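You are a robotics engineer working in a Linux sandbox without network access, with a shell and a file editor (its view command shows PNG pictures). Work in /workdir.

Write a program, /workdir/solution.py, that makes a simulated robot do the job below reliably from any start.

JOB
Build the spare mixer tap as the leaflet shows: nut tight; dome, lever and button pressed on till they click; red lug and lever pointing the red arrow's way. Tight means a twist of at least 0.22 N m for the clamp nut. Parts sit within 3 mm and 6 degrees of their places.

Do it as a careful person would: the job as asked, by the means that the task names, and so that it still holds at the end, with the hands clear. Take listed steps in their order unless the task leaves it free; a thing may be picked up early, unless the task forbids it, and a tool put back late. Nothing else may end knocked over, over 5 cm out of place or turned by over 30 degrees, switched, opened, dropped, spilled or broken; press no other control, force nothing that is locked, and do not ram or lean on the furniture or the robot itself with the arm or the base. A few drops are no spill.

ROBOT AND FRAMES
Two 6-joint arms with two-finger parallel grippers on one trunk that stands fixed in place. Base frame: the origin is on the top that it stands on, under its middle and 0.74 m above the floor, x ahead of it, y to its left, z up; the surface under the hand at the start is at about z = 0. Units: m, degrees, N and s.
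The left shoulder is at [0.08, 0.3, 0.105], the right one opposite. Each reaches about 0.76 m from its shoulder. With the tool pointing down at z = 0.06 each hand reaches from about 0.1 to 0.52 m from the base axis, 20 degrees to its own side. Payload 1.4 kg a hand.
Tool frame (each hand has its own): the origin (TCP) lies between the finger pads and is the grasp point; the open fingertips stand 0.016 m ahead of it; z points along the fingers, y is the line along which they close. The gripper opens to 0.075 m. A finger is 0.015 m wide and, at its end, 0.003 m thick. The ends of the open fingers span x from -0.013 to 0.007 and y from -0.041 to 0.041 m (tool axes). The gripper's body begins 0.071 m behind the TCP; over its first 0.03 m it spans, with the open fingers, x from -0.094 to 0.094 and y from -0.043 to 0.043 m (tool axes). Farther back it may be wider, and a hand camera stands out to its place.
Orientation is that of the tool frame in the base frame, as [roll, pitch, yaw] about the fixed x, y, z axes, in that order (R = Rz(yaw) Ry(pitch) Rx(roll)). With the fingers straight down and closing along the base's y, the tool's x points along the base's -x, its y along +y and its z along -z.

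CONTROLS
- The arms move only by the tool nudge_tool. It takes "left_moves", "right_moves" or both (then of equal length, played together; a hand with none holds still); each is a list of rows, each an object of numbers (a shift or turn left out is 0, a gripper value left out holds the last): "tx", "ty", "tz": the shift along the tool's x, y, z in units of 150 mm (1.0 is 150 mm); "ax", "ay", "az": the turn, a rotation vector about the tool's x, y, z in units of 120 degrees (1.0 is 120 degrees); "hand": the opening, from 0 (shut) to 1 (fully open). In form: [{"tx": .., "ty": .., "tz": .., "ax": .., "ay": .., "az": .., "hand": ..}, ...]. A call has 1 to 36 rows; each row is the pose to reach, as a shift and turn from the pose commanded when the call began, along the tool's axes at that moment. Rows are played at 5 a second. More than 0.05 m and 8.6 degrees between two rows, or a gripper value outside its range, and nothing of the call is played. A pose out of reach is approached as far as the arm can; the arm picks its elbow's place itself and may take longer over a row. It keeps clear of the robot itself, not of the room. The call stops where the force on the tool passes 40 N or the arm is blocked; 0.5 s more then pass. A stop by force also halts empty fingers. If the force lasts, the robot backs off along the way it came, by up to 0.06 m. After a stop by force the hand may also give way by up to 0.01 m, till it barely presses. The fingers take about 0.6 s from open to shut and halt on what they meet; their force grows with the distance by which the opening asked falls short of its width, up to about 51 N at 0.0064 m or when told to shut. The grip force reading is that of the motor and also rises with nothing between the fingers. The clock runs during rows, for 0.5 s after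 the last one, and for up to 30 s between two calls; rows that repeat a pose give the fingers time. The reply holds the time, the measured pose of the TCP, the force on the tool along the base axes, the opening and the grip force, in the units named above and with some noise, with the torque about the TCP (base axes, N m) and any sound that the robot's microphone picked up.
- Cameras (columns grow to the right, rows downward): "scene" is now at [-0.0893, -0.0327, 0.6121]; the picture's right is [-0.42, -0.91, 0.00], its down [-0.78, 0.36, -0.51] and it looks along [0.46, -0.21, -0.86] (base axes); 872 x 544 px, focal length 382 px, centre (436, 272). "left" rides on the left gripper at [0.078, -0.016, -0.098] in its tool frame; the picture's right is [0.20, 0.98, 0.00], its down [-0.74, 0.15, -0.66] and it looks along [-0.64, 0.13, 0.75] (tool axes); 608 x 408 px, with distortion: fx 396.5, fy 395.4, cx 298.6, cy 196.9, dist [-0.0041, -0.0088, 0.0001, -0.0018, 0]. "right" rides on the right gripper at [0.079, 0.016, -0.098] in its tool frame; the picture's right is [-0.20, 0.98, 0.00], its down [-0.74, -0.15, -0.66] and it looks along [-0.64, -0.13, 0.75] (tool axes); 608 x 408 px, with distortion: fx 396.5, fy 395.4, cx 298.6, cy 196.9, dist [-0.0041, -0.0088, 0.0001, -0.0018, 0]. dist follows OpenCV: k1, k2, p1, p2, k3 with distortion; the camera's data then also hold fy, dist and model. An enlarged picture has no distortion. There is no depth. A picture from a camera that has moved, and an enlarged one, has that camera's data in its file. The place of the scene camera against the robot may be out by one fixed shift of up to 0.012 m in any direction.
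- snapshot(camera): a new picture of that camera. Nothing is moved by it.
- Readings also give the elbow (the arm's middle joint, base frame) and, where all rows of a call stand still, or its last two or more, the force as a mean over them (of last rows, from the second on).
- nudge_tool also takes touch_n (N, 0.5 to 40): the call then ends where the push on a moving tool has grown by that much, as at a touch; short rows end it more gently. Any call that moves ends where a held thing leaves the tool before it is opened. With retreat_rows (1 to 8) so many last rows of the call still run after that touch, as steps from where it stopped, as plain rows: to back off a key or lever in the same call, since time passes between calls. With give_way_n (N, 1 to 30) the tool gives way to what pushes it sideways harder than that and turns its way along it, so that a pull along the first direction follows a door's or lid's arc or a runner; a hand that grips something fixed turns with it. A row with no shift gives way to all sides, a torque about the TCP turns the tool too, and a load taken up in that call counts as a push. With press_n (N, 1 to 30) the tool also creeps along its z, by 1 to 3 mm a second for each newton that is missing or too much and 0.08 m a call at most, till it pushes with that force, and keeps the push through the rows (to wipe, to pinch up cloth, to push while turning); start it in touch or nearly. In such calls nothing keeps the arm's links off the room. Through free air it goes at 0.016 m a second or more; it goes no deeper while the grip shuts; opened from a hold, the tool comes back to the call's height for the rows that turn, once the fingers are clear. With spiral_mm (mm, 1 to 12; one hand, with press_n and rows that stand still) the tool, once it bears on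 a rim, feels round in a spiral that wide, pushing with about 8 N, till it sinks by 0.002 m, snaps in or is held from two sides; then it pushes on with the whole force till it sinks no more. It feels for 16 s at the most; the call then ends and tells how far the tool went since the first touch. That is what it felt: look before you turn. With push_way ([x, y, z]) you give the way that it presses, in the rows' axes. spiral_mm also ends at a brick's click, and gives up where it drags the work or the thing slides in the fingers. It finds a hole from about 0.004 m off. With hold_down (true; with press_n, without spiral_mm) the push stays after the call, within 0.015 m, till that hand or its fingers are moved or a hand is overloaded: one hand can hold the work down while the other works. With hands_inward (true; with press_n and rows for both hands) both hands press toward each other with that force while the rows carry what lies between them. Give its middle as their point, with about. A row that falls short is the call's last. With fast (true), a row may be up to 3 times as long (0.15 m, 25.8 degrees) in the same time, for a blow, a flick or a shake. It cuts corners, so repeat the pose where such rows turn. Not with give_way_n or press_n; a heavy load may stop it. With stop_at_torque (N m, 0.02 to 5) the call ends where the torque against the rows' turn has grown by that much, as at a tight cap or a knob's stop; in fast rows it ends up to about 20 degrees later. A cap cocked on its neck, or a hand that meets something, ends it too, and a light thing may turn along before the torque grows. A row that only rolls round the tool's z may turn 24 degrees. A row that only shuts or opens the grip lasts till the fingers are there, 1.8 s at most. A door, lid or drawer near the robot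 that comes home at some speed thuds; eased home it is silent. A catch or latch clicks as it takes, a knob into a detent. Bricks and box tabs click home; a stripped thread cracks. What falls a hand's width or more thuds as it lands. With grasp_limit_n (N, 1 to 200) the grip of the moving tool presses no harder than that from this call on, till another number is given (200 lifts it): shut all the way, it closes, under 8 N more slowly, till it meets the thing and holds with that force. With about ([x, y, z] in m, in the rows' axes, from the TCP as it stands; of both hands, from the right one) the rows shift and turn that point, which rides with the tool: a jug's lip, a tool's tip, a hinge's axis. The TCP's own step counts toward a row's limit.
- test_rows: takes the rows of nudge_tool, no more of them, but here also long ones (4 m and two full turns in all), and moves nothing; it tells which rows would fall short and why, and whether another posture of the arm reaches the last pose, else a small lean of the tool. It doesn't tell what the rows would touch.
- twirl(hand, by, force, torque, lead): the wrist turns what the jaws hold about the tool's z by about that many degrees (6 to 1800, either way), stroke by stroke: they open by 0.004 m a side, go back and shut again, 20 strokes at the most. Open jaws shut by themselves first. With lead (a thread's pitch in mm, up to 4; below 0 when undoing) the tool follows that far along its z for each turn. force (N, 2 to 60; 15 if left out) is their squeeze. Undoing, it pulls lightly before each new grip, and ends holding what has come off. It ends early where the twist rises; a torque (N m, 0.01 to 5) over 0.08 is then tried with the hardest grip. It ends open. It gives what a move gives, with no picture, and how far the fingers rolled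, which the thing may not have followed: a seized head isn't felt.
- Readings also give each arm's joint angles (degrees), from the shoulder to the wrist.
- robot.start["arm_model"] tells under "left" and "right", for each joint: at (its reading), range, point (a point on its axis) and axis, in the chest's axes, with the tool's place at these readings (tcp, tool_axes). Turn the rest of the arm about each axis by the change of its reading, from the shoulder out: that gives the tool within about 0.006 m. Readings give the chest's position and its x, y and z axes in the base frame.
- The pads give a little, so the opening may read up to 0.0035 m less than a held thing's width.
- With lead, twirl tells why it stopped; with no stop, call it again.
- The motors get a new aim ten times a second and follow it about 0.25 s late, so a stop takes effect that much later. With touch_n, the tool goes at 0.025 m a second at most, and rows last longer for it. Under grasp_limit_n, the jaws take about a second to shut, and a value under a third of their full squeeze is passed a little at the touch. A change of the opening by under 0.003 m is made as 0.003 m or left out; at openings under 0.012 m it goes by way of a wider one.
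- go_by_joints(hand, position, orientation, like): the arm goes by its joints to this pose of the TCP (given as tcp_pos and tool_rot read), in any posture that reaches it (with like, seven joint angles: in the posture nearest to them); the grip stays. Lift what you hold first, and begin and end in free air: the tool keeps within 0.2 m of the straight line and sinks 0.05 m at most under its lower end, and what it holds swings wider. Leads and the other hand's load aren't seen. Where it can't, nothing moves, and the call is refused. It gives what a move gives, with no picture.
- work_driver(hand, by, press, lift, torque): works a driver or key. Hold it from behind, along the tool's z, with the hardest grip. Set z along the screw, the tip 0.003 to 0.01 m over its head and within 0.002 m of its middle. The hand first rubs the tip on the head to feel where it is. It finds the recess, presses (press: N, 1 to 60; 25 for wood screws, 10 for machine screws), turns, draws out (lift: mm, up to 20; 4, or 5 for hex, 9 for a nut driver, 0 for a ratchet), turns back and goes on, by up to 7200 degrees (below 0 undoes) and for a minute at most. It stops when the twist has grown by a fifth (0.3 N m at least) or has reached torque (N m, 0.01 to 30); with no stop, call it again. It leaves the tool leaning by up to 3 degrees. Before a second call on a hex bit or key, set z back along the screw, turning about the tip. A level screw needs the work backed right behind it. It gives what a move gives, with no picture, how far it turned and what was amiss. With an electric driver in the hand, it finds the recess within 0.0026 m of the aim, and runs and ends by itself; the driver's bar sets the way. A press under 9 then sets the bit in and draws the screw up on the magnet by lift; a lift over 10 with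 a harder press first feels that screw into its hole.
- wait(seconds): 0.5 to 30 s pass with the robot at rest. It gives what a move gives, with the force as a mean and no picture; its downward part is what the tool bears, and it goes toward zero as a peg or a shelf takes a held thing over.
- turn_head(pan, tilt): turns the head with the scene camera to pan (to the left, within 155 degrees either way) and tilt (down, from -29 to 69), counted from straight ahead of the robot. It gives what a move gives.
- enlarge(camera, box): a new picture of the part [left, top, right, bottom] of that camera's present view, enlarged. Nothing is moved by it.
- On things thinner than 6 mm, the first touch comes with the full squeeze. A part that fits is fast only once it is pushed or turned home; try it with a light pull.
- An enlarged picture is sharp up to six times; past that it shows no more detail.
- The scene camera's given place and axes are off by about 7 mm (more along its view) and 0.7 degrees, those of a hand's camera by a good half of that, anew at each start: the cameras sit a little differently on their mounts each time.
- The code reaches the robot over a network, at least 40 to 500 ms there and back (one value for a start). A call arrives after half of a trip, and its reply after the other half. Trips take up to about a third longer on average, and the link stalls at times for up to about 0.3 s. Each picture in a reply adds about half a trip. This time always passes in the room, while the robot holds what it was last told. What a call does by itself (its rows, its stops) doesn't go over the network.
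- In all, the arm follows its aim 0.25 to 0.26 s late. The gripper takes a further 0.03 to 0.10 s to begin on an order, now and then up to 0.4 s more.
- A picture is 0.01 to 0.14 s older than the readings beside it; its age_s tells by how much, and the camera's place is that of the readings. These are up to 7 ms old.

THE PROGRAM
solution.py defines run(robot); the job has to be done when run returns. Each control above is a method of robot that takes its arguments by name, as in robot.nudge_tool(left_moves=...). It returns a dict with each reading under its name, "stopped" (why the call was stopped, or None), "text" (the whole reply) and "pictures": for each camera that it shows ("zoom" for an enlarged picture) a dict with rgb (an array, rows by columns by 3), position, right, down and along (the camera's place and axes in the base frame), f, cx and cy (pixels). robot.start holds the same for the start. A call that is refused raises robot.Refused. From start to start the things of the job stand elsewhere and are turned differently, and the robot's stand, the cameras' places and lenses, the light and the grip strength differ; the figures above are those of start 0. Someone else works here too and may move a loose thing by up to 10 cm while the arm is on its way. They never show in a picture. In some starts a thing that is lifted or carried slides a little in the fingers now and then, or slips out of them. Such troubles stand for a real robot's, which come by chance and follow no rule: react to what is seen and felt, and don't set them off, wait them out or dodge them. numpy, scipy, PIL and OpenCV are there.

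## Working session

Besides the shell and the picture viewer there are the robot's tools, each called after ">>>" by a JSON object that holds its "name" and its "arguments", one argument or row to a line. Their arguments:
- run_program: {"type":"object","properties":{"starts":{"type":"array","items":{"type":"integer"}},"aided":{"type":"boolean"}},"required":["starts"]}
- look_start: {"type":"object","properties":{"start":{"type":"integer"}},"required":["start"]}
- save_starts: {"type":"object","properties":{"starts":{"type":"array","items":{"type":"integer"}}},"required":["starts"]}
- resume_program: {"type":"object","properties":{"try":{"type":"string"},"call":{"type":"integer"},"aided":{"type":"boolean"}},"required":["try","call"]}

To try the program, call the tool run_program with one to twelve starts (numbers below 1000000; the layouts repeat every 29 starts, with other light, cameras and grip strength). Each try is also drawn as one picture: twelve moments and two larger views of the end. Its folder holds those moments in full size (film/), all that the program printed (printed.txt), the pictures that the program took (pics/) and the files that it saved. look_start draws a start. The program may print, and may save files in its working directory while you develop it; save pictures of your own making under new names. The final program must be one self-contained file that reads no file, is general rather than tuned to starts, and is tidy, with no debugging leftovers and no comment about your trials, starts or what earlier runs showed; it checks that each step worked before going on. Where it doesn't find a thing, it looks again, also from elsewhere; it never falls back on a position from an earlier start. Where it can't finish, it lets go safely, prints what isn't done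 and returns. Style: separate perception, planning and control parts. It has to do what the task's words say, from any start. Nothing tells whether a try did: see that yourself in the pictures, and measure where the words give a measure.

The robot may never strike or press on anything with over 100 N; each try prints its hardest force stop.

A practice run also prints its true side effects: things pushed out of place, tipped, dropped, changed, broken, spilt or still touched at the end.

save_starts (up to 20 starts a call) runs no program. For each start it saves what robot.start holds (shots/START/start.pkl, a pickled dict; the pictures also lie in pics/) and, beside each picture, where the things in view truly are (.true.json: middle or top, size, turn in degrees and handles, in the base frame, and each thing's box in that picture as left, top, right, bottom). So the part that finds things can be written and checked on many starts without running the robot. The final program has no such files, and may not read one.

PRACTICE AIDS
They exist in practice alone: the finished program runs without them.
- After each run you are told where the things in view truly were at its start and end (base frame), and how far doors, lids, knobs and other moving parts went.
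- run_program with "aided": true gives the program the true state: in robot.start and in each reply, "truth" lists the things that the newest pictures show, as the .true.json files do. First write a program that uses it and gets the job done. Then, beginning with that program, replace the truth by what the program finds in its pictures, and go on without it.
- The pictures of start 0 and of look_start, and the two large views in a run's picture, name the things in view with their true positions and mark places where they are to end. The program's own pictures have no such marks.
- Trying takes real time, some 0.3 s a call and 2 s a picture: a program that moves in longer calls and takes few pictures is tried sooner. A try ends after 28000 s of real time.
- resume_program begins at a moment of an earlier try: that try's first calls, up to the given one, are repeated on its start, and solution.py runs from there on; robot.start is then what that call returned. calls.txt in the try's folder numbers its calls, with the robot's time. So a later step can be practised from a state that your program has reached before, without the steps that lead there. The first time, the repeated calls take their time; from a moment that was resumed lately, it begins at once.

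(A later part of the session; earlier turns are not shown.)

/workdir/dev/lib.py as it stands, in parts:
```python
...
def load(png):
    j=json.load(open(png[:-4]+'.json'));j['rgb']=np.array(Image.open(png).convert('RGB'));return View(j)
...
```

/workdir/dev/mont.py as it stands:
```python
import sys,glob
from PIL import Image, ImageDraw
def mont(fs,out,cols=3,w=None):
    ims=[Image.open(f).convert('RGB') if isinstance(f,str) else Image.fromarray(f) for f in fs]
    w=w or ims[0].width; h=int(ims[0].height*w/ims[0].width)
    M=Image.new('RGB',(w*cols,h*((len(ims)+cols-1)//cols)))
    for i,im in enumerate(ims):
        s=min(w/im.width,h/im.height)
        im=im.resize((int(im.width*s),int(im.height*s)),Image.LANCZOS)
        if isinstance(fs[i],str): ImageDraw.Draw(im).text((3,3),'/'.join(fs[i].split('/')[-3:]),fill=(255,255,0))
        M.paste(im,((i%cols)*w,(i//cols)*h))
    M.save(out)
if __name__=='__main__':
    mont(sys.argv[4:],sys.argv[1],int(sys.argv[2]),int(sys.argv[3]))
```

```bash
cd /workdir; cat dev/lib.py dev/kin.py dev/ctl0.py dev/pre.py dev/cal.txt
```

```text
import glob,json,pickle,sys,time,os
for _f in sorted(glob.glob('/workdir/src/[a-y]_*.py')):
    exec(compile(open(_f).read(),_f,'exec'))
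from PIL import Image
from mont import mont
np.set_printoptions(precision=4,suppress=True,linewidth=170)
def load(png):
    j=json.load(open(png[:-4]+'.json'));j['rgb']=np.array(Image.open(png).convert('RGB'));return View(j)
def draw(view,things,scale=1,blockers=(),crop=False,img=None):
    im=cv2.resize(view.rgb,None,fx=scale,fy=scale,interpolation=cv2.INTER_CUBIC) if img is None else img
    allp=[]
    for m,T in things:
        t=Trace(view,m,T,[(a,b) for a,b in things if a is not m]+list(blockers))
        if not len(t.uv):continue
        o,s=view.edges_across(t.uv,t.normals,2);hit=((abs(o)<1.2)&(s>.2)).any(1)
        for p,h in zip(t.uv,hit):
            q=(p+.5)*scale-.5;allp.append(q)
            cv2.circle(im,(int(round(q[0]*8)),int(round(q[1]*8))),8,(0,255,255) if h else (255,0,255),-1,cv2.LINE_AA,3)
    if crop and allp:
        a=np.maximum(np.min(allp,0)-25,0).astype(int);b=(np.max(allp,0)+25).astype(int);im=im[a[1]:b[1],a[0]:b[0]]
    return np.ascontiguousarray(im)
def bundle(items,build,p0,ps,widths=(4,3,2,1.4,1,.7,.7),pose_s=[.01]*3+[.05]*3,verbose=True,count=500):
    """items: list of dict(view,T,blockers); fits the shape parameters and every pose"""
    p=np.array(p0,float);p0=p.copy();ps=np.array(ps,float);n=len(p)
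    for w in widths:
        m=build(p);ms=[build(p+np.eye(n)[i]*1e-2) if ps[i]>0 else m for i in range(n)]
        D=[]
        for it in items:
            v,T=it['view'],it['T'];t=Trace(v,m,T,it.get('blockers',()),count)
            if len(t.uv)<10: D.append(None);continue
            P=t.points(m)
            Jp=np.stack([((v.pixels(apply(moved(T,s),P))-t.uv)*t.normals).sum(1)/1e-5 for s in np.eye(6)*1e-5],1)
            Js=np.stack([((v.pixels(apply(T,t.points(mm)))-t.uv)*t.normals).sum(1)/1e-2 for mm in ms],1)
            o,s=v.edges_across(t.uv,t.normals,int(3*w+2));D.append([Jp,Js,o,s,np.zeros(6)])
        dp=np.zeros(n);Pp=np.diag(np.maximum(ps,1e-6)**-2.)
        for k in range(6):
            sig=max(.6,w*(1-.08*k));H=Pp.copy();g=-Pp@(p+dp-p0);keep=[]
            for d,it in zip(D,items):
                if d is None:keep.append(None);continue
                Jp,Js,o,s,dx=d;miss=o-(Jp@dx+Js@dp)[:,None];od=s*np.exp(-.5*(miss/sig)**2);tr=od/(od.sum(1,keepdims=True)+.12)
                W=tr.sum(1)/sig**2/4;r=(tr*miss).sum(1)/sig**2/4
                PP=np.diag(np.array(it.get('s',pose_s))**-2.)
                A=np.linalg.inv(Jp.T@(Jp*W[:,None])+PP);Bm=Jp.T@(Js*W[:,None]);gp=Jp.T@r-PP@dx
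                H+=Js.T@(Js*W[:,None])-Bm.T@A@Bm;g+=Js.T@r-Bm.T@A@gp;keep.append((A,Bm,gp))
                it['support']=float(((abs(miss)<1.2)&(s>.2)).any(1).mean())
            st=np.linalg.solve(H,g);dp+=st
            for d,kp in zip(D,keep):
                if d is not None:d[4]+=kp[0]@(kp[2]-kp[1]@st)
        p+=dp
        for d,it in zip(D,items):
            if d is not None:it['T']=moved(it['T'],d[4])
    if verbose:print('p',p.round(2),'\n sd',np.sqrt(np.diag(np.linalg.inv(H))).round(2),'\n support',np.round([it.get('support',0) for it in items],2))
    return p
def tool_of(r,side): return pose(r[side+'_tcp_pos'],Rotation.from_euler('xyz',r[side+'_tool_rot'],degrees=True).as_matrix())
def things(r):
    t=r['truth'];return t['things'] if isinstance(t,dict) else t
import numpy as np, math
from scipy.spatial.transform import Rotation as Rot
def rx(a):
    c,s=math.cos(a),math.sin(a);return np.array([[1,0,0],[0,c,-s],[0,s,c]])
def ry(a):
    c,s=math.cos(a),math.sin(a);return np.array([[c,0,s],[0,1,0],[-s,0,c]])
def rz(a):
    c,s=math.cos(a),math.sin(a);return np.array([[c,-s,0],[s,c,0],[0,0,1]])
R0=np.array([[0,0,1.],[0,1,0],[-1,0,0]])
BASE={'left':np.array([.06,.3,.105]),'right':np.array([.06,-.3,.105])}
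OFF=np.array([.044,0,.1663])
LF=math.hypot(.245,.06);AF=math.atan2(.06,.245)
def canon(side,q):
    s=-1 if side=='left' else 1
    return np.radians([s*q[0],q[1],q[3]-90,q[4],-s*(q[5]-90),s*q[6]])
LO=np.radians([-148,-88,-88,-88,-88,-118]);HI=np.radians([148,118,85,88,88,118])
def fk(side,a,all=False):
    R=rz(a[0]);p=BASE[side]+R@[.02,0,0];P=[p]
    R=R@ry(a[1]);p=p+R@[0,0,.264];P.append(p)
    R=R@ry(a[2]);p=p+R@[.245,0,.06];P.append(p)
    R=R@ry(a[3]);p=p+R@[.074,0,0];P.append(p)
    R=R@rz(a[4])@rx(a[5])@R0
    p=p+R@OFF
    return (p,R,P) if all else (p,R)
def ik(side,p,R):
    w=p-R@OFF-BASE[side]
    a1=math.atan2(w[1],w[0])
    M=rz(-a1)@R@R0.T
    a5=math.asin(np.clip(M[1,0],-1,1));ph=math.atan2(-M[2,0],M[0,0]);a6=math.atan2(-M[1,2],M[1,1])
    r=math.hypot(w[0],w[1])-.02-.074*math.cos(ph);z=w[2]+.074*math.sin(ph)
    d=math.hypot(r,z)
    c=(d*d-.264**2-LF**2)/(2*.264*LF)
    if abs(c)>1:return None
    b=math.acos(c)
    a3=b-math.pi/2+AF
    a2=math.atan2(r,z)-math.atan2(LF*math.sin(b),.264+LF*math.cos(b))
    return np.array([a1,a2,a3,ph-a2-a3,a5,a6])
def margin(a):
    return -99 if a is None else math.degrees(min((a-LO).min(),(HI-a).min()))
DOWN=np.diag([-1.,1,-1])
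def tool(heading,lean):
    return rz(heading)@ry(-lean)@DOWN
if __name__=='__main__':
    import pickle
    np.set_printoptions(precision=4,suppress=True)
    d=pickle.load(open('../shots/6/start.pkl','rb'))
    for s in ('left','right'):
        a=canon(s,d[s+'_joint angles']);p,R=fk(s,a);print(p,d[s+'_tcp_pos'],Rot.from_matrix(R).as_euler('xyz',degrees=True),d[s+'_tool_rot'],np.degrees(ik(s,p,R)-a))
    for z in (.015,.05,.125,.15,.18,.21,.24):
        print('z',z)
        for lean in (-30,-15,0,10,20,30,40):
            out=[]
            for psi in (0,30,60,90,110):
                rs=[r for r in np.arange(.08,.75,.01) if margin(ik('right',np.array([.06+r,-.3,z]),tool(math.radians(psi),math.radians(lean))))>3]
                out.append('%.2f-%.2f'%(min(rs),max(rs)) if rs else '    -    ')
            print('  lean %3d'%lean,'  '.join(out))
import pickle, time
LOG=[]
class Arm:
    def __init__(s,robot,side):
        s.robot=robot;s.side=side;s.r=robot.start;s.cp,s.cR=s.pose()
    def pose(s):
        return np.array(s.r[s.side+'_tcp_pos']),Rot.from_euler('xyz',s.r[s.side+'_tool_rot'],degrees=True).as_matrix()
    def send(s,poses,hand=None,**kw):
        rows=[]
        for p,R in poses:
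            t=s.cR.T@(p-s.cp)/.15;a=np.degrees(Rot.from_matrix(s.cR.T@R).as_rotvec())/120
            row=dict(tx=float(t[0]),ty=float(t[1]),tz=float(t[2]),ax=float(a[0]),ay=float(a[1]),az=float(a[2]))
            if hand is not None:row['hand']=hand
            rows.append(row)
        s.r=s.robot.nudge_tool(**{s.side+'_moves':rows},**kw)
        s.cp,s.cR=poses[-1]
        if s.r['stopped']: print('STOPPED',s.r['stopped']);s.cp,s.cR=s.pose()
        return s.r
    def line(s,p,R=None,step=.03,hand=None,hold=0,**kw):
        R=s.cR if R is None else R;p=np.array(p,float)
        v=Rot.from_matrix(s.cR.T@R).as_rotvec()
        n=max(1,int(np.ceil(max(np.linalg.norm(p-s.cp)/step,np.degrees(np.linalg.norm(v))/7))))
        P=[(s.cp+(p-s.cp)*k/n,s.cR@Rot.from_rotvec(v*k/n).as_matrix()) for k in range(1,n+1)]
        return s.send(P+[P[-1]]*hold,hand,**kw)
    def err(s,p=None,R=None):
        a,B=s.pose();p=s.cp if p is None else p;R=s.cR if R is None else R
        return (a-p)*1000,np.degrees(Rot.from_matrix(B@R.T).as_rotvec())
    def rep(s,tag=''):
        e,w=s.err();print(tag,'t',s.r['time_s'],'err',e.round(1),w.round(1),'F',s.r[s.side+'_force'],'M',s.r[s.side+'_moment'],'q',s.r[s.side+'_joint angles'],'open',s.r[s.side+'_opening'],s.r[s.side+'_gripper_force'])
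def joints_to(A,p,R,hand=None):
    a0=ik(A.side,A.cp,A.cR);a1=ik(A.side,np.array(p,float),R)
    n=2
    while True:
        P=[fk(A.side,a0+(a1-a0)*k/n) for k in range(n+1)]
        if all(np.linalg.norm(P[k][0]-P[k+1][0])<.035 and Rot.from_matrix(P[k][1].T@P[k+1][1]).magnitude()<.13 for k in range(n)):break
        n+=1
    P=P[1:]
    while P:
        A.send(P[:20],hand);P=P[20:]
CAMP={'left':np.array([.078,-.016,-.098]),'right':np.array([.079,.016,-.098])}
CAMR={'left':np.array([[.2,.98,0],[-.74,.15,-.66],[-.64,.13,.75]]),'right':np.array([[-.2,.98,0],[-.74,-.15,-.66],[-.64,-.13,.75]])}
def truth(r,name): return [t for t in r['truth'] if t['name']==name]
import math

import cv2
import numpy as np
from scipy.spatial import ConvexHull, cKDTree
from scipy.spatial.transform import Rotation

# ======================================================================================
# GEOMETRY: poses are 4x4 matrices, lengths are metres, angles are radians
# ======================================================================================

MM = 0.001
DEG = math.pi / 180
UP = np.array([0.0, 0.0, 1.0])


def pose(position=(0, 0, 0), rotation=None):
    T = np.eye(4)
    T[:3, 3] = position
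    if rotation is not None:
        T[:3, :3] = rotation
    return T


def shift(x=0.0, y=0.0, z=0.0):
    return pose((x, y, z))


def turn_x(a):
    c, s = math.cos(a), math.sin(a)
    return np.array([[1, 0, 0, 0], [0, c, -s, 0], [0, s, c, 0], [0, 0, 0, 1.0]])


def turn_y(a):
    c, s = math.cos(a), math.sin(a)
    return np.array([[c, 0, s, 0], [0, 1, 0, 0], [-s, 0, c, 0], [0, 0, 0, 1.0]])


def turn_z(a):
    c, s = math.cos(a), math.sin(a)
    return np.array([[c, -s, 0, 0], [s, c, 0, 0], [0, 0, 1, 0], [0, 0, 0, 1.0]])


def twist(x):
    """Pose from six numbers: a shift and a rotation vector."""
    return pose(x[:3], cv2.Rodrigues(np.array(x[3:6], float))[0])


def untwist(T):
    return np.r_[T[:3, 3], Rotation.from_matrix(T[:3, :3]).as_rotvec()]


def inv(T):
    return pose(-T[:3, :3].T @ T[:3, 3], T[:3, :3].T)


def apply(T, points):
    return np.asarray(points) @ T[:3, :3].T + T[:3, 3]


def moved(T, x):
    """T shifted and turned about its own origin, along the axes of its parent frame."""
    D = twist(x)
    return pose(T[:3, 3] + D[:3, 3], D[:3, :3] @ T[:3, :3])


def offset(A, B):
    """The six numbers with which moved() takes A to B."""
    return np.r_[B[:3, 3] - A[:3, 3], Rotation.from_matrix(B[:3, :3] @ A[:3, :3].T).as_rotvec()]


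def raised(T, height):
    return shift(z=height) @ T


def unit(v):
    return v / (np.linalg.norm(v, axis=-1, keepdims=True) + 1e-12)


def norm(v):
    return float(np.linalg.norm(v))


def wrap(a):
    return (a + math.pi) % (2 * math.pi) - math.pi


def yaw_of(T):
    return math.atan2(T[1, 0] - T[0, 1], T[0, 0] + T[1, 1])


def tilt_of(T):
    return math.acos(min(1.0, max(-1.0, T[2, 2])))


class Mesh:
    """Closed or open triangle surface that knows which of its edges show in a picture."""

    def __init__(self, vertices, faces, lines=(), crease=50 * DEG):
        self.vertices, self.faces = np.array(vertices, float), np.array(faces, int).reshape(-1, 3)
        a, b, c = self.vertices[self.faces].transpose(1, 0, 2)
        self.normals = unit(np.cross(b - a, c - a))
        owners = {}
        for k, face in enumerate(self.faces.tolist()):
            for i in range(3):
                owners.setdefault(tuple(sorted((face[i], face[i - 1]))), []).append(k)
        self.edges = np.array(list(owners), int).reshape(-1, 2)
        self.sides = np.array([(o[0], o[-1]) for o in owners.values()], int).reshape(-1, 2)
        bend = (self.normals[self.sides[:, 0]] * self.normals[self.sides[:, 1]]).sum(1)
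        drawn = {tuple(sorted(line)) for line in lines}
        self.sharp = (bend < math.cos(crease)) | np.array([e in drawn for e in owners])

    def __add__(self, other):
        both = object.__new__(Mesh)
        count = len(self.vertices)
        both.vertices = np.vstack([self.vertices, other.vertices])
        both.faces = np.vstack([self.faces, other.faces + count])
        both.normals = np.vstack([self.normals, other.normals])
        both.edges = np.vstack([self.edges, other.edges + count])
        both.sides = np.vstack([self.sides, other.sides + len(self.faces)])
        both.sharp = np.r_[self.sharp, other.sharp]
        return both

    def at(self, T):
        placed = object.__new__(Mesh)
        placed.__dict__.update(self.__dict__, vertices=apply(T, self.vertices), normals=self.normals @ T[:3, :3].T)
        return placed

    def facing(self, eye):
        return ((eye - self.vertices[self.faces[:, 0]]) * self.normals).sum(1) > 0

    def outline(self, eye):
        """Vertex pairs of the creases and contours that face the eye."""
        front = self.facing(eye)[self.sides]
        return self.edges[(front[:, 0] != front[:, 1]) | (self.sharp & front.any(1))]

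    def hides(self, eye, points, gap=0.8 * MM):
        """Which of the points lie behind this surface, seen from the eye."""
        a, b, c = (self.vertices[self.faces[self.facing(eye)]] - eye).transpose(1, 0, 2)
        rays = points - eye
        volume = (a * np.cross(b, c)).sum(1)
        u, v, w = (rays.astype(np.float32) @ (np.cross(p, q) / volume[:, None]).T.astype(np.float32)
                   for p, q in ((b, c), (c, a), (a, b)))
        beyond = 1 + gap / np.linalg.norm(rays, axis=1, keepdims=True)
        return ((u > 1e-5) & (v > 1e-5) & (w > 1e-5) & (u + v + w > beyond)).any(1)


def loft(loops, drawn=(), caps=True, crease=50 * DEG):
    """Skin over loops of equal length, each anticlockwise seen from the next; drawn loops always show."""
    count = len(loops[0])
    faces = []
    for base in range(0, count * (len(loops) - 1), count):
        for i in range(count):
            j = (i + 1) % count
            faces += [(base + i, base + j, base + count + j), (base + i, base + count + j, base + count + i)]
    if caps:
        last = count * (len(loops) - 1)
        for i in range(1, count - 1):
            faces += [(0, i + 1, i), (last, last + i, last + i + 1)]
    lines = [(k * count + i, k * count + (i + 1) % count) for k in drawn for i in range(count)]
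    return Mesh(np.vstack(loops), faces, lines, crease)


def lathe(profile, drawn=(), caps=True, sides=40, crease=50 * DEG):
    """Turned body from (radius, height) pairs in millimetres, outside upward and inside downward."""
    a = np.arange(sides) * 2 * math.pi / sides
    grow = MM * (1 + (math.pi / sides) ** 2 / 3)
    return loft([np.c_[r * grow * np.cos(a), r * grow * np.sin(a), np.full(sides, z * MM)] for r, z in profile],
                drawn, caps, crease)


def prism(outline, low, high):
    """Upright prism over a convex anticlockwise outline, in millimetres."""
    return loft([np.c_[outline, np.full(len(outline), z)] * MM for z in (low, high)])


def box(x0, x1, y0, y1, z0, z1):
    return prism([(x0, y0), (x1, y0), (x1, y1), (x0, y1)], z0, z1)


def hull(points, crease=25 * DEG):
    """Convex body round points in millimetres."""
    points = np.array(points, float) * MM
    body = ConvexHull(points)
    faces = body.simplices.copy()
    a, b, c = points[faces].transpose(1, 0, 2)
    flipped = (np.cross(b - a, c - a) * body.equations[:, :3]).sum(1) < 0
    faces[flipped] = faces[flipped, ::-1]
    return Mesh(points, faces, crease=crease)
import numpy as np, math
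from scipy.spatial.transform import Rotation as Rot
def rx(a):
    c,s=math.cos(a),math.sin(a);return np.array([[1,0,0],[0,c,-s],[0,s,c]])
def ry(a):
    c,s=math.cos(a),math.sin(a);return np.array([[c,0,s],[0,1,0],[-s,0,c]])
def rz(a):
    c,s=math.cos(a),math.sin(a);return np.array([[c,-s,0],[s,c,0],[0,0,1]])
R0=np.array([[0,0,1.],[0,1,0],[-1,0,0]])
BASE={'left':np.array([.06,.3,.105]),'right':np.array([.06,-.3,.105])}
OFF=np.array([.044,0,.1663])
LF=math.hypot(.245,.06);AF=math.atan2(.06,.245)
def canon(side,q):
    s=-1 if side=='left' else 1
    return np.radians([s*q[0],q[1],q[3]-90,q[4],-s*(q[5]-90),s*q[6]])
LO=np.radians([-148,-88,-88,-88,-88,-118]);HI=np.radians([148,118,85,88,88,118])
def fk(side,a,all=False):
    R=rz(a[0]);p=BASE[side]+R@[.02,0,0];P=[p]
    R=R@ry(a[1]);p=p+R@[0,0,.264];P.append(p)
    R=R@ry(a[2]);p=p+R@[.245,0,.06];P.append(p)
    R=R@ry(a[3]);p=p+R@[.074,0,0];P.append(p)
    R=R@rz(a[4])@rx(a[5])@R0
    p=p+R@OFF
    return (p,R,P) if all else (p,R)
def ik(side,p,R):
    w=p-R@OFF-BASE[side]
    a1=math.atan2(w[1],w[0])
    M=rz(-a1)@R@R0.T
    a5=math.asin(np.clip(M[1,0],-1,1));ph=math.atan2(-M[2,0],M[0,0]);a6=math.atan2(-M[1,2],M[1,1])
    r=math.hypot(w[0],w[1])-.02-.074*math.cos(ph);z=w[2]+.074*math.sin(ph)
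    d=math.hypot(r,z)
    c=(d*d-.264**2-LF**2)/(2*.264*LF)
    if abs(c)>1:return None
    b=math.acos(c)
    a3=b-math.pi/2+AF
    a2=math.atan2(r,z)-math.atan2(LF*math.sin(b),.264+LF*math.cos(b))
    return np.array([a1,a2,a3,ph-a2-a3,a5,a6])
def margin(a):
    return -99 if a is None else math.degrees(min((a-LO).min(),(HI-a).min()))
DOWN=np.diag([-1.,1,-1])
def tool(heading,lean):
    return rz(heading)@ry(-lean)@DOWN
import pickle, time
LOG=[]
class Arm:
    def __init__(s,robot,side):
        s.robot=robot;s.side=side;s.r=robot.start;s.cp,s.cR=s.pose()
    def pose(s):
        return np.array(s.r[s.side+'_tcp_pos']),Rot.from_euler('xyz',s.r[s.side+'_tool_rot'],degrees=True).as_matrix()
    def send(s,poses,hand=None,**kw):
        rows=[]
        for p,R in poses:
            t=s.cR.T@(p-s.cp)/.15;a=np.degrees(Rot.from_matrix(s.cR.T@R).as_rotvec())/120
            row=dict(tx=float(t[0]),ty=float(t[1]),tz=float(t[2]),ax=float(a[0]),ay=float(a[1]),az=float(a[2]))
            if hand is not None:row['hand']=hand
            rows.append(row)
        s.r=s.robot.nudge_tool(**{s.side+'_moves':rows},**kw)
        s.cp,s.cR=poses[-1]
        if s.r['stopped'] or 'out of reach' in s.r['text']: print('STOPPED',s.r['stopped'],extra(s.r));s.cp,s.cR=s.pose()
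        return s.r
    def line(s,p,R=None,step=.03,hand=None,hold=0,**kw):
        R=s.cR if R is None else R;p=np.array(p,float)
        v=Rot.from_matrix(s.cR.T@R).as_rotvec()
        n=max(1,int(np.ceil(max(np.linalg.norm(p-s.cp)/step,np.degrees(np.linalg.norm(v))/7))))
        P=[(s.cp+(p-s.cp)*k/n,s.cR@Rot.from_rotvec(v*k/n).as_matrix()) for k in range(1,n+1)]
        return s.send(P+[P[-1]]*hold,hand,**kw)
    def err(s,p=None,R=None):
        a,B=s.pose();p=s.cp if p is None else p;R=s.cR if R is None else R
        return (a-p)*1000,np.degrees(Rot.from_matrix(B@R.T).as_rotvec())
    def rep(s,tag=''):
        e,w=s.err();print(tag,'t',s.r['time_s'],'err',e.round(1),w.round(1),'F',s.r[s.side+'_force'],'M',s.r[s.side+'_moment'],'q',s.r[s.side+'_joint angles'],'open',s.r[s.side+'_opening'],s.r[s.side+'_gripper_force'])
def joints_to(A,p,R,hand=None):
    a0=ik(A.side,A.cp,A.cR);a1=ik(A.side,np.array(p,float),R)
    n=2
    while True:
        P=[fk(A.side,a0+(a1-a0)*k/n) for k in range(n+1)]
        if all(np.linalg.norm(P[k][0]-P[k+1][0])<.035 and Rot.from_matrix(P[k][1].T@P[k+1][1]).magnitude()<.13 for k in range(n)):break
        n+=1
    P=P[1:]
    while P:
        A.send(P[:20],hand);P=P[20:]
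CAMP={'left':np.array([.078,-.016,-.098]),'right':np.array([.079,.016,-.098])}
CAMR={'left':np.array([[.2,.98,0],[-.74,.15,-.66],[-.64,.13,.75]]),'right':np.array([[-.2,.98,0],[-.74,-.15,-.66],[-.64,-.13,.75]])}
def truth(r,name): return [t for t in r['truth'] if t['name']==name]
CAL={(8, 'right'): ([0.00765, -0.01227, 0.03766, -0.03954, 0.00883, -0.02772], [[-0.205, -0.73699, -0.64407, 0.07613], [0.97875, -0.1514, -0.13828, 0.01687], [0.00439, -0.65873, 0.75237, -0.10213], [0.0, 0.0, 0.0, 1.0]]), (8, 'left'): ([-0.02151, -0.00719, 0.0298, -0.03627, 0.03477, -0.00372], [[0.20065, -0.74416, -0.63716, 0.07807], [0.97965, 0.14949, 0.13391, -0.02176], [-0.0044, -0.65106, 0.75901, -0.10236], [0.0, 0.0, 0.0, 1.0]]), (11, 'right'): ([0.05565, -0.01366, 0.04944, -0.08051, -0.0301, 0.04179], [[-0.1986, -0.73293, -0.65067, 0.07709], [0.98003, -0.14157, -0.13966, 0.0185], [0.01025, -0.66541, 0.74641, -0.10634], [0.0, 0.0, 0.0, 1.0]]), (11, 'left'): ([0.01331, 0.01696, -0.0012, 0.03325, 0.04936, -0.02088], [[0.20167, -0.7414, -0.64004, 0.0817], [0.97941, 0.14679, 0.13857, -0.02013], [-0.00878, -0.65481, 0.75574, -0.0975], [0.0, 0.0, 0.0, 1.0]]), (19, 'right'): ([0.02287, -0.00787, 0.02524, -0.03186, -0.05497, 0.04681], [[-0.20341, -0.74005, -0.64106, 0.07895], [0.97909, -0.15385, -0.13306, 0.01784], [-0.00015, -0.65472, 0.75587, -0.0993], [0.0, 0.0, 0.0, 1.0]]), (19, 'left'): ([-0.05196, -0.04335, 0.07422, -0.11361, 0.00612, 0.01939], [[0.20406, -0.73734, -0.64397, 0.0741], [0.97887, 0.14496, 0.14421, -0.02521], [-0.01298, -0.65979, 0.75134, -0.10206], [0.0, 0.0, 0.0, 1.0]])}
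def go_true(A,st,T,line=False,hand=None):
    a=ik(A.side,T[:3,3],T[:3,:3])-CAL[st,A.side][0];p,R=fk(A.side,a)
    if line:A.line(p,R,hand=hand)
    else:joints_to(A,p,R,hand)
def true_tool(A,st):
    p,R=A.pose();return pose(*fk(A.side,ik(A.side,p,R)+CAL[st,A.side][0]))
def zoom_at(robot,A,st,target,size,tag):
    C=true_tool(A,st)@np.array(CAL[st,A.side][1]);c=apply(inv(C),target);pic=robot.start['pictures'][A.side]
    u,v=pic['f']*c[0]/c[2]+pic['cx'],pic['f']*c[1]/c[2]+pic['cy'];h=min(200,max(34,pic['f']*size/c[2]/2));w=h*1.49
    u=min(max(u,w),608-w);v=min(max(v,h),408-h)
    s=robot.enlarge(camera=A.side,box=[int(u-w),int(v-h),int(u+w),int(v+h)])
    LOG.append(dict(tag=tag,pic=s['pictures']['zoom'],C=C,side=A.side,r=A.r))
def look_pose(st,side,target,heading,lean,dist,row):
    R=tool(heading*DEG,lean*DEG);X=np.array(CAL[st,side][1])
    d=unit(np.array([0,row,1.]))*dist
    return pose(np.array(target)-R@apply(X,d),R)

def extra(r): return [l for l in r['text'].split('\n') if not l.startswith(('left_','right_','chest','head','time','right joints','left joints'))]
def rows_of(A,poses):
    rows=[]
    for p,R in poses:
        t=A.cR.T@(p-A.cp)/.15;a=np.degrees(Rot.from_matrix(A.cR.T@R).as_rotvec())/120
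        rows.append(dict(tx=float(t[0]),ty=float(t[1]),tz=float(t[2]),ax=float(a[0]),ay=float(a[1]),az=float(a[2])))
    return rows
CAL={(8, 'right'): ([0.00765, -0.01227, 0.03766, -0.03954, 0.00883, -0.02772], [[-0.205, -0.73699, -0.64407, 0.07613], [0.97875, -0.1514, -0.13828, 0.01687], [0.00439, -0.65873, 0.75237, -0.10213], [0.0, 0.0, 0.0, 1.0]]), (8, 'left'): ([-0.02151, -0.00719, 0.0298, -0.03627, 0.03477, -0.00372], [[0.20065, -0.74416, -0.63716, 0.07807], [0.97965, 0.14949, 0.13391, -0.02176], [-0.0044, -0.65106, 0.75901, -0.10236], [0.0, 0.0, 0.0, 1.0]]), (11, 'right'): ([0.05565, -0.01366, 0.04944, -0.08051, -0.0301, 0.04179], [[-0.1986, -0.73293, -0.65067, 0.07709], [0.98003, -0.14157, -0.13966, 0.0185], [0.01025, -0.66541, 0.74641, -0.10634], [0.0, 0.0, 0.0, 1.0]]), (11, 'left'): ([0.01331, 0.01696, -0.0012, 0.03325, 0.04936, -0.02088], [[0.20167, -0.7414, -0.64004, 0.0817], [0.97941, 0.14679, 0.13857, -0.02013], [-0.00878, -0.65481, 0.75574, -0.0975], [0.0, 0.0, 0.0, 1.0]]), (19, 'right'): ([0.02287, -0.00787, 0.02524, -0.03186, -0.05497, 0.04681], [[-0.20341, -0.74005, -0.64106, 0.07895], [0.97909, -0.15385, -0.13306, 0.01784], [-0.00015, -0.65472, 0.75587, -0.0993], [0.0, 0.0, 0.0, 1.0]]), (19, 'left'): ([-0.05196, -0.04335, 0.07422, -0.11361, 0.00612, 0.01939], [[0.20406, -0.73734, -0.64397, 0.0741], [0.97887, 0.14496, 0.14421, -0.02521], [-0.01298, -0.65979, 0.75134, -0.10206], [0.0, 0.0, 0.0, 1.0]])}
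```

```bash
cd /workdir; cat dev/shp1.py dev/shp2.py dev/errm.py dev/mkcal.py dev/board2.py dev/mont.py; cat shots/0/pics/000_scene.true.json | head -c 3500
```

```text
from lib import *
L6=pickle.load(open('../runs/006_start8/log.pkl','rb'));L7=pickle.load(open('../runs/007_start8/log.pkl','rb'))
def items_for(es,W,m,reach=50,spread=[.003]*3+[.004]*3,settle=10):
    out=[]
    for e in es:
        v=View(e['pic']);v.T=e['C'];T0=inv(v.T)@W
        f=Fit(lambda x:[(v,m,moved(T0,x))],spread).slide(reach).settle(settle)
        out.append(dict(view=v,T=moved(T0,f.x),T0=T0,s=[.002]*3+[.001]*3))
    return out
def show(items,m,out='/tmp/a.png',cols=2,w=760,scale=2):
    mont([draw(i['view'],[(m,i['T'])],scale) for i in items],out,cols,w)
    for i in items:
        if 'T0' in i: o=offset(i['view'].T@i['T0'],i['view'].T@i['T']);print((o[:3]*1e3).round(1),(o[3:]/DEG).round(1))
def post(p):
    h,ro,rt,ri,z1,z2,zs,top,ow,rtop,zt,rin,zin,sx0,sx1,sy0,sy1,sz0,sz1,zs2,pin,ax0,ax1,aw,pr,ph=p
    m=box(-80,80,-150,150,0,h)
    m=m+lathe([(ro,h),(ro,z1-ow),(ro,z1+ow),(ro,z2-ow),(ro,z2+ow),(ro,zs),(rt,zs2),(rt,zt),(rtop,top),(rin,top),(ri,zin),(ri,100)],drawn=(1,2,3,4,10),crease=80*DEG)
    m=m+box(sx0,sx1,sy0,sy1,sz0,sz1)+box(sx0,sx1,-sy1,-sy0,sz0,sz1)
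    for s in(-1,1): m=m+lathe([(pr,h),(pr,h+ph-4),(1.2,h+ph)],sides=12).at(shift(0,s*pin*MM,0))
    m=m+Mesh(np.array([(ax0,-aw,h+.1),(ax1,0,h+.1),(ax0,aw,h+.1)])*MM,[(0,1,2)],[(0,1),(1,2),(0,2)])
    return m
if __name__=='__main__':
  p0=np.array([37,18.7,17.6,14.5,65.5,94.5,108.5,126,1.1,16,123,15.2,125,13.8,17.3,3.7,6,110,126.5,110,95.8,53.8,73.7,10.8,2.7,10.5])
  ps=np.array([1,.5,.5,.5,2,2,2,2,.3,.5,2,.5,2,1,1,1,1,2,2,2,1,1,1,1,.5,1])
  B=pose((.269,.002,0))@turn_z(math.pi)
  I=items_for(L6[:4],B,post(p0))
  p=bundle(I,post,p0,ps,widths=(6,4,3,2,1.4,1,.7))
  v=load('../runs/003_start8/pics/007_zoom.png');J=[dict(view=v,T=moved(inv(v.T)@B,[0.0077,-0.0069,-0.0064,0.0203,0.0148,0.0015]))]
  ALL=pickle.load(open('/tmp/board_all.pkl','rb'));W=[i for i in ALL[19] if i['sup']>.83]
  p=bundle(I+J+W,post,p,ps,widths=(2,2,1.4,1.4,1,1,1,.7,.7))
  show(I,post(p))
from shp1 import *
p0=np.array([36.65,18.72,17.75,14.2,65.2,94.3,107.7,122.4,1.4,16.39,119.7,15.02,121.5,13.78,17.56,3.59,5.95,108.56,122.57,109.09,95.73,53.55,73.47,10.98,2.79,10.68])
ps=np.array([1,.5,.5,.2,1,1,2,2,.1,.5,2,.2,.3,1,1,1,1,2,2,2,1,1,1,1,.5,1])
B=pose((.267,.002,.002))@turn_z(math.pi)
I=items_for(L6[:4],B,post(p0))
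v=load('../runs/003_start8/pics/007_zoom.png');J=[dict(view=v,T=moved(inv(v.T)@pose((.269,.002,0))@turn_z(math.pi),[0.0077,-0.0069,-0.0064,0.0203,0.0148,0.0015]))]
ALL=pickle.load(open('/tmp/board_all.pkl','rb'));W=[i for i in ALL[19] if i['sup']>.83]
p=bundle(I+J+W,post,p0,ps,widths=(2,2,1.4,1.4,1,1,1,.7,.7))
D=[draw(i['view'],[(post(p),i['T'])],1) for i in I[:2]]
def ring(p):
    ro,ri,h,c=p
    return lathe([(ri,0),(ro,0),(ro,h-c),(ro-c,h),(ri+c,h),(ri,h-c),(ri,0)],caps=False,crease=60*DEG,drawn=(3,4))
def nut(p):
    ro,rt,h,zc,rh,t=p
    return lathe([(ro,0),(ro,zc),(rt,h),(rh,h),(rh,h-t)],drawn=(2,3,4),crease=80*DEG)
def dome(p):
    ro,z1,r2,z2,r3,z3,r4,h,rh,t=p
    return lathe([(ro,0),(ro,z1),(r2,z2),(r3,z3),(r4,h),(rh,h),(rh,h-t)],crease=80*DEG)
def button(p):
    ro,z1,r2,z2,h=p
    return lathe([(ro,0),(ro,z1),(r2,z2),(.3,h)],drawn=(1,),crease=80*DEG)
def cart(p):
    ro,h1,c,rc,h2,c2,sx,sy,h,lx,ly,lz0,lz1=p
    return lathe([(ro,0),(ro,h1-c),(ro-c,h1),(rc,h1),(rc,h2-c2),(rc-c2,h2)],crease=80*DEG,drawn=(1,))+box(-sx,sx,-sy,sy,h2,h)+box(13,lx,-ly,ly,lz0,lz1)
def lever(p):
    ro,z1,rt,z2,z3,rp,h,L,w,w2,za,zb,za2,zb2,L1=p
    return lathe([(ro,0),(ro,z1),(rt,z2),(rp,z3),(rp,h-.8),(rp-.6,h)],drawn=(2,),crease=70*DEG)+loft([np.array([(x,-y,a),(x,y,a),(x,y,b),(x,-y,b)])*MM for x,y,a,b in ((15,w,za,zb),(L1,w,za2,zb2),(L,w2,za2+.8,zb2))])
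for name,fn,p0,ps,es,W in [
 ('ring',ring,[24,19.2,8,.6],[.1,.5,.5,.2],L6[7:9],pose((.131,.029,0))),
 ('nut',nut,[21.2,20.3,18,17,9,3],[.2,.5,.3,1,1,1],L6[4:6],pose((.4,-.06,0))),
 ('dome',dome,[25,18,24,22,21,25,17,26,9,3],[.1,1,.5,1,.5,1,1,.3,1,1],L6[6:7],pose((.605,-.237,0))),
 ('button',button,[8.5,8.5,5,10,10.5],[.1,1,.5,.5,.3],L7[0:2],pose((.219,-.194,0))),
 ('cart',cart,[13.8,26,.8,8,31,.8,4,4.5,52,17,3,10,22],[.2,2,.3,1,2,.3,1,1,.3,.5,1,2,2],L7[2:4],pose((.2155,-.3346,0))@turn_z(-165*DEG)),
 ('lever',lever,[18,20,15,26,28,3.3,34,68,7.5,4,18,23,24,29,60],[.1,2,1,1,1,.5,.3,.5,1,1,3,3,3,3,3],L7[4:7],pose((.2885,-.3129,0))@turn_z(-105*DEG))]:
    print(name);I=items_for(es,W,fn(np.array(p0,float)),reach=90,settle=14)
    p=bundle(I,fn,p0,ps,widths=(8,6,4,3,2,1.4,1,1,.7,.7))
    for i in I:
        o=offset(i['view'].T@i['T0'],i['view'].T@i['T']);print('  ',(o[:3]*1e3).round(1),(o[3:]/DEG).round(1))
    D+=[draw(i['view'],[(fn(p),i['T'])],1,crop=True) for i in I[:2]]
mont(D,'/tmp/a.png',4,450)
from lib import *
import kin
from scipy.optimize import least_squares
ALL=pickle.load(open('/tmp/board_all.pkl','rb'))
def fkT(side,a):
    p,R=kin.fk(side,a);return pose(p,R)
def grav(side,a):
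    p,R,P=kin.fk(side,a,True)
    ms=[(1.0,(P[0]+P[1])/2),(1.0,(P[1]+P[2])/2),(.4,(P[2]+P[3])/2),(.4,P[3]),(.8,p+R@[-.04,0,-.1])]
    n=kin.rz(a[0])@[0,1,0];ax=[UP,n,n,n,kin.rz(a[0])@kin.ry(a[1]+a[2]+a[3])@UP,R[:,2]]
    pts=[P[0],P[0],P[1],P[2],P[3],P[3]];first=[0,0,1,2,3,4]
    return np.array([sum(np.cross(c-pts[j],[0,0,-9.81*m])@ax[j] for m,c in ms[first[j]:]) for j in range(6)])
for st,items in ALL.items():
  for side in ('right','left'):
    I=[i for i in items if i['e']['side']==side]
    Tr=[tool_of(i['e']['r'],side) for i in I]
    X=inv(Tr[0])@I[0]['view'].told
    Q=[kin.ik(side,T[:3,3],T[:3,:3]) for T in Tr]
    G=[grav(side,a) for a in Q]
    D=[np.zeros(6)]+[np.sign(Q[k]-Q[k-1]) for k in range(1,len(Q))]
    C=[i['B']@inv(i['T']) for i in I]
    E=np.array([offset(T,c@inv(X)) for T,c in zip(Tr,C)])
    print(st,side,'raw mean mm',(E[:,:3].mean(0)*1e3).round(1),'sd',(E[:,:3].std(0)*1e3).round(1),'deg',(E[:,3:].mean(0)/DEG).round(1),(E[:,3:].std(0)/DEG).round(1))
    def res(x,use):
        out=[]
        for a,g,d,c in zip(Q,G,D,C):
            Tm=fkT(side,a+x[:6]+use[0]*x[6:12]*g+use[1]*x[12:18]*d)@twist(x[18:24])@X
            Bp=I[0]['B']
            ct=moved(Bp,[x[24],x[25],0,0,0,x[26]])@inv(Bp)@c
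            e=offset(Tm@inv(X),ct@inv(X));out.append(np.r_[e[:3]/.0007,e[3:]/.003])
        pr=x/np.r_[[.04]*6,[.02]*6,[.01]*6,[.003]*3,[.005]*3,.0004,.0004,.005]
        return np.r_[np.ravel(out),pr]
    for use in ((0,0),(1,0),(1,1)):
        s=least_squares(res,np.zeros(27),args=(use,),loss='soft_l1');x=s.x;r=res(x,use)[:-27].reshape(-1,6)
        print('   ',use,'rms',(r[:,:3].std(0)*.7).round(1),(r[:,3:].std(0)*.003/DEG).round(2),'off',(x[:6]/DEG).round(1),'k',(x[7:12]/DEG).round(2) if use[0] else '','bl',(x[12:18]/DEG).round(2) if use[1] else '','cam',(x[18:21]*1e3).round(1),(x[21:24]/DEG).round(1))
exec(open('errm.py').read().split("for st,items")[0])
out={}
for st,items in ALL.items():
  for side in ('right','left'):
    I=[i for i in items if i['e']['side']==side]
    Tr=[tool_of(i['e']['r'],side) for i in I]
    X=inv(Tr[0])@I[0]['view'].told
    Q=[kin.ik(side,T[:3,3],T[:3,:3]) for T in Tr]
    C=[i['B']@inv(i['T']) for i in I]
    def res(x):
        o=[]
        for a,c in zip(Q,C):
            e=offset(fkT(side,a+x[:6])@twist(x[6:12]),c@inv(X));o.append(np.r_[e[:3]/.0007,e[3:]/.003])
        return np.r_[np.ravel(o),x/np.r_[[.04]*6,[.003]*3,[.005]*3]]
    x=least_squares(res,np.zeros(12),loss='soft_l1').x
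    out[st,side]=(x[:6].round(5).tolist(),(twist(x[6:12])@X).round(5).tolist())
open('cal.txt','w').write('CAL='+repr(out)+'\n')
from board1 import *
p0=np.array([37.8,18.8,17,15,67,96.5,110.5,96.2,53.6,73.4,11.1,127,1.,15.6,2.7,11])
m=body(p0)
ALL={}
for st in (8,11,19):
    L=pickle.load(open(f'../runs/005_start{st}/log.pkl','rb'))
    b=[t for t in things(L[0]['r']) if t['name']=='mixer tap body'][0]
    B=pose(b['centre'][:2]+[0])@turn_z((b['yaw']-90)*DEG)
    items=[]
    for e in L[1:]:
        v=View(e['pic']);T0=inv(v.T)@B
        best=None
        for roll in (-.06,0,.06):
            f=Fit(lambda x:[(v,m,twist(x)@T0)],[.008]*3+[.04]*3,start=[0,0,0,0,0,roll]).slide(45).settle(10)
            if best is None or f.support>best.support:best=f
        f=best
        items.append(dict(view=v,T=twist(f.x)@T0,e=e,B=B,sup=f.support))
    print(st,np.round([i['sup'] for i in items],2))
    ALL[st]=items
good=[i for s in ALL for i in ALL[s] if i['sup']>.45]
p=bundle(good,body,p0,[3,1,1,1,3,3,2,3,3,3,1,1,.3,1,.5,2],widths=(2,1.4,1,.7,.7))
for s in ALL:
    for i in ALL[s]: i['view']._slopes=None
pickle.dump(ALL,open('/tmp/board_all.pkl','wb'))
mont([draw(i['view'],[(body(p),i['T'])]) for i in good[::len(good)//6][:6]],'/tmp/a.png',3,500)
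import sys,glob
from PIL import Image, ImageDraw
def mont(fs,out,cols=3,w=None):
    ims=[Image.open(f).convert('RGB') if isinstance(f,str) else Image.fromarray(f) for f in fs]
    w=w or ims[0].width; h=int(ims[0].height*w/ims[0].width)
    M=Image.new('RGB',(w*cols,h*((len(ims)+cols-1)//cols)))
    for i,im in enumerate(ims):
        s=min(w/im.width,h/im.height)
        im=im.resize((int(im.width*s),int(im.height*s)),Image.LANCZOS)
        if isinstance(fs[i],str): ImageDraw.Draw(im).text((3,3),'/'.join(fs[i].split('/')[-3:]),fill=(255,255,0))
        M.paste(im,((i%cols)*w,(i//cols)*h))
    M.save(out)
if __name__=='__main__':
    mont(sys.argv[4:],sys.argv[1],int(sys.argv[2]),int(sys.argv[3]))
{"time_s": 0.0, "things": [{"name": "mixer tap body", "centre": [0.318, -0.182, 0.064], "size": [0.3, 0.16, 0.127], "yaw": -88.0, "tilt": 0, "foot_top_z": [0.0, 0.127], "box": [319, 173, 502, 305]}, {"name": "deck gasket", "centre": [0.238, 0.066, 0.016], "size": [0.254, 0.056, 0.004], "yaw": -3.0, "tilt": 0, "foot_top_z": [0.014, 0.018], "box": [265, 261, 325, 396]}, {"name": "deck plate", "centre": [0.242, 0.158, 0.02], "size": [0.252, 0.055, 0.011], "yaw": -3.0, "tilt": 0, "foot_top_z": [0.014, 0.025], "box": [210, 276, 264, 419]}, {"name": "swivel spout", "centre": [0.42, -0.645, 0.023], "size": [0.049, 0.22, 0.126], "yaw": 26.0, "tilt": 30, "foot_top_z": [-0.086, 0.133], "box": [567, 102, 607, 164]}, {"name": "bearing ring", "centre": [0.244, -0.691, 0.004], "size": [0.048, 0.048, 0.008], "yaw": -87.0, "tilt": 0, "foot_top_z": [0.0, 0.008], "box": [632, 174, 657, 194]}, {"name": "tap cartridge", "centre": [0.639, -0.425, 0.026], "size": [0.028, 0.031, 0.052], "yaw": -30.0, "tilt": 0, "foot_top_z": [0.0, 0.052]}, {"name": "clamp nut", "centre": [0.324, -0.392, 0.009], "size":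 [0.043, 0.043, 0.018], "yaw": 35.0, "tilt": 0, "foot_top_z": [0.0, 0.018], "box": [493, 190, 515, 212]}, {"name": "dome cover", "centre": [0.253, -0.532, 0.013], "size": [0.05, 0.05, 0.026], "yaw": -77.0, "tilt": 0, "foot_top_z": [0.0, 0.026], "box": [567, 190, 596, 216]}, {"name": "steel lever", "centre": [0.117, -0.549, 0.017], "size": [0.036, 0.086, 0.034], "yaw": -99.0, "tilt": 0, "foot_top_z": [0.0, 0.034], "box": [614, 230, 652, 264]}, {"name": "lever button", "centre": [0.159, -0.207, 0.005], "size": [0.017, 0.017, 0.01], "yaw": -44.0, "tilt": 0, "foot_top_z": [0.0, 0.011], "box": [455, 296, 465, 307]}, {"name": "spout stand", "centre": [0.453, -0.495, 0.029], "size": [0.23, 0.072, 0.057], "yaw": -90.0, "tilt": 0, "foot_top_z": [0.0, 0.057], "box": [463, 134, 509, 175]}, {"name": "leaflet", "centre": [0.539, -0.115, 0.133], "size": [0.42, 0.193, 0.265], "yaw": -94.0, "tilt": 0, "foot_top_z": [0.0, 0.265], "box": [165, 17, 449, 236]}, {"name": "plate rest", "centre": [0.24, 0.112, 0.007], "size": [0.17, 0.14, 0.014], "yaw": -93.0, "tilt": 0, "foot_top_z": [0.0, 0.014], "box": [208, 282, 328, 394]}]}
```

View /workdir/start0/pics/000_scene.png

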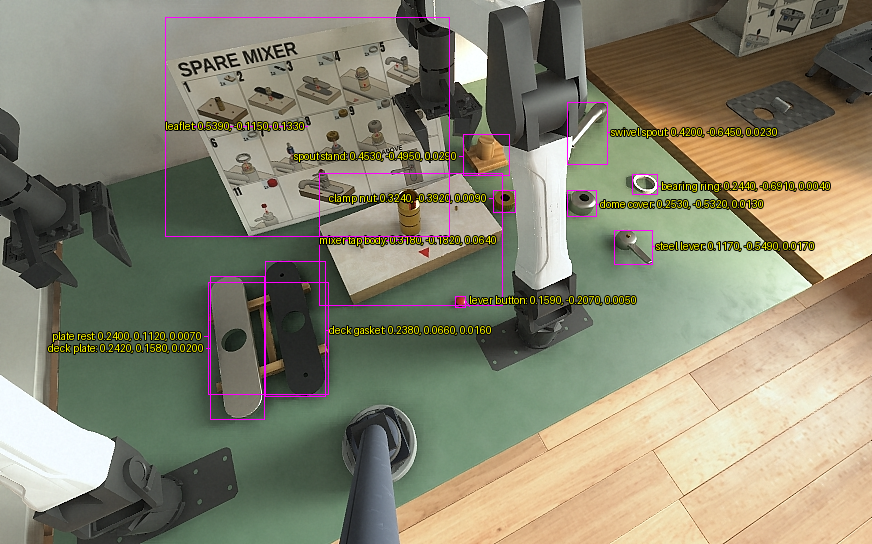

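```bash
cd /workdir/dev; cat > /tmp/v.py <<'E'
from lib import *
L6=pickle.load(open('../runs/006_start8/log.pkl','rb'));L7=pickle.load(open('../runs/007_start8/log.pkl','rb'))
print([(i,e['tag']) for i,e in enumerate(L6)]);print([(i,e['tag']) for i,e in enumerate(L7)])
mont([np.array(e['pic']['rgb'])[:,:,:3] for e in [L6[11],L6[13],L7[7],L7[8],L7[9],L6[14],L6[15],L6[12],L6[10]]],'/tmp/a.png',3,608)
mont([np.array(e['pic']['rgb'])[:,:,:3] for e in L7 if e['tag']=='grip']+[np.array(e['pic']['rgb'])[:,:,:3] for e in L6 if e['tag']=='own'],'/tmp/b.png',3,608)
E
PYTHONPATH=. python3 /tmp/v.py; ls ../runs/003_start8/pics ../runs
```

```text
../runs:
003_start8
004_start8
005_start11
005_start19
005_start8
006_start8
007_start8

../runs/003_start8/pics:
000_left.json
000_left.png
000_right.json
000_right.png
000_scene.json
000_scene.png
001_zoom.json
001_zoom.png
002_zoom.json
002_zoom.png
003_zoom.json
003_zoom.png
004_zoom.json
004_zoom.png
005_zoom.json
005_zoom.png
006_zoom.json
006_zoom.png
007_zoom.json
007_zoom.png
008_zoom.json
008_zoom.png
009_zoom.json
009_zoom.png
010_zoom.json
010_zoom.pngTraceback (most recent call last):
  File "/tmp/v.py", line 1, in <module>
    from lib import *
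  File "/workdir/dev/lib.py", line 3, in <module>
    exec(compile(open(_f).read(),_f,'exec'))
    ~~~~^^^^^^^^^^^^^^^^^^^^^^^^^^^^^^^^^^^^
  File "/workdir/src/a_geometry.py", line 3, in <module>
    import cv2
ModuleNotFoundError: No module named 'cv2'
```

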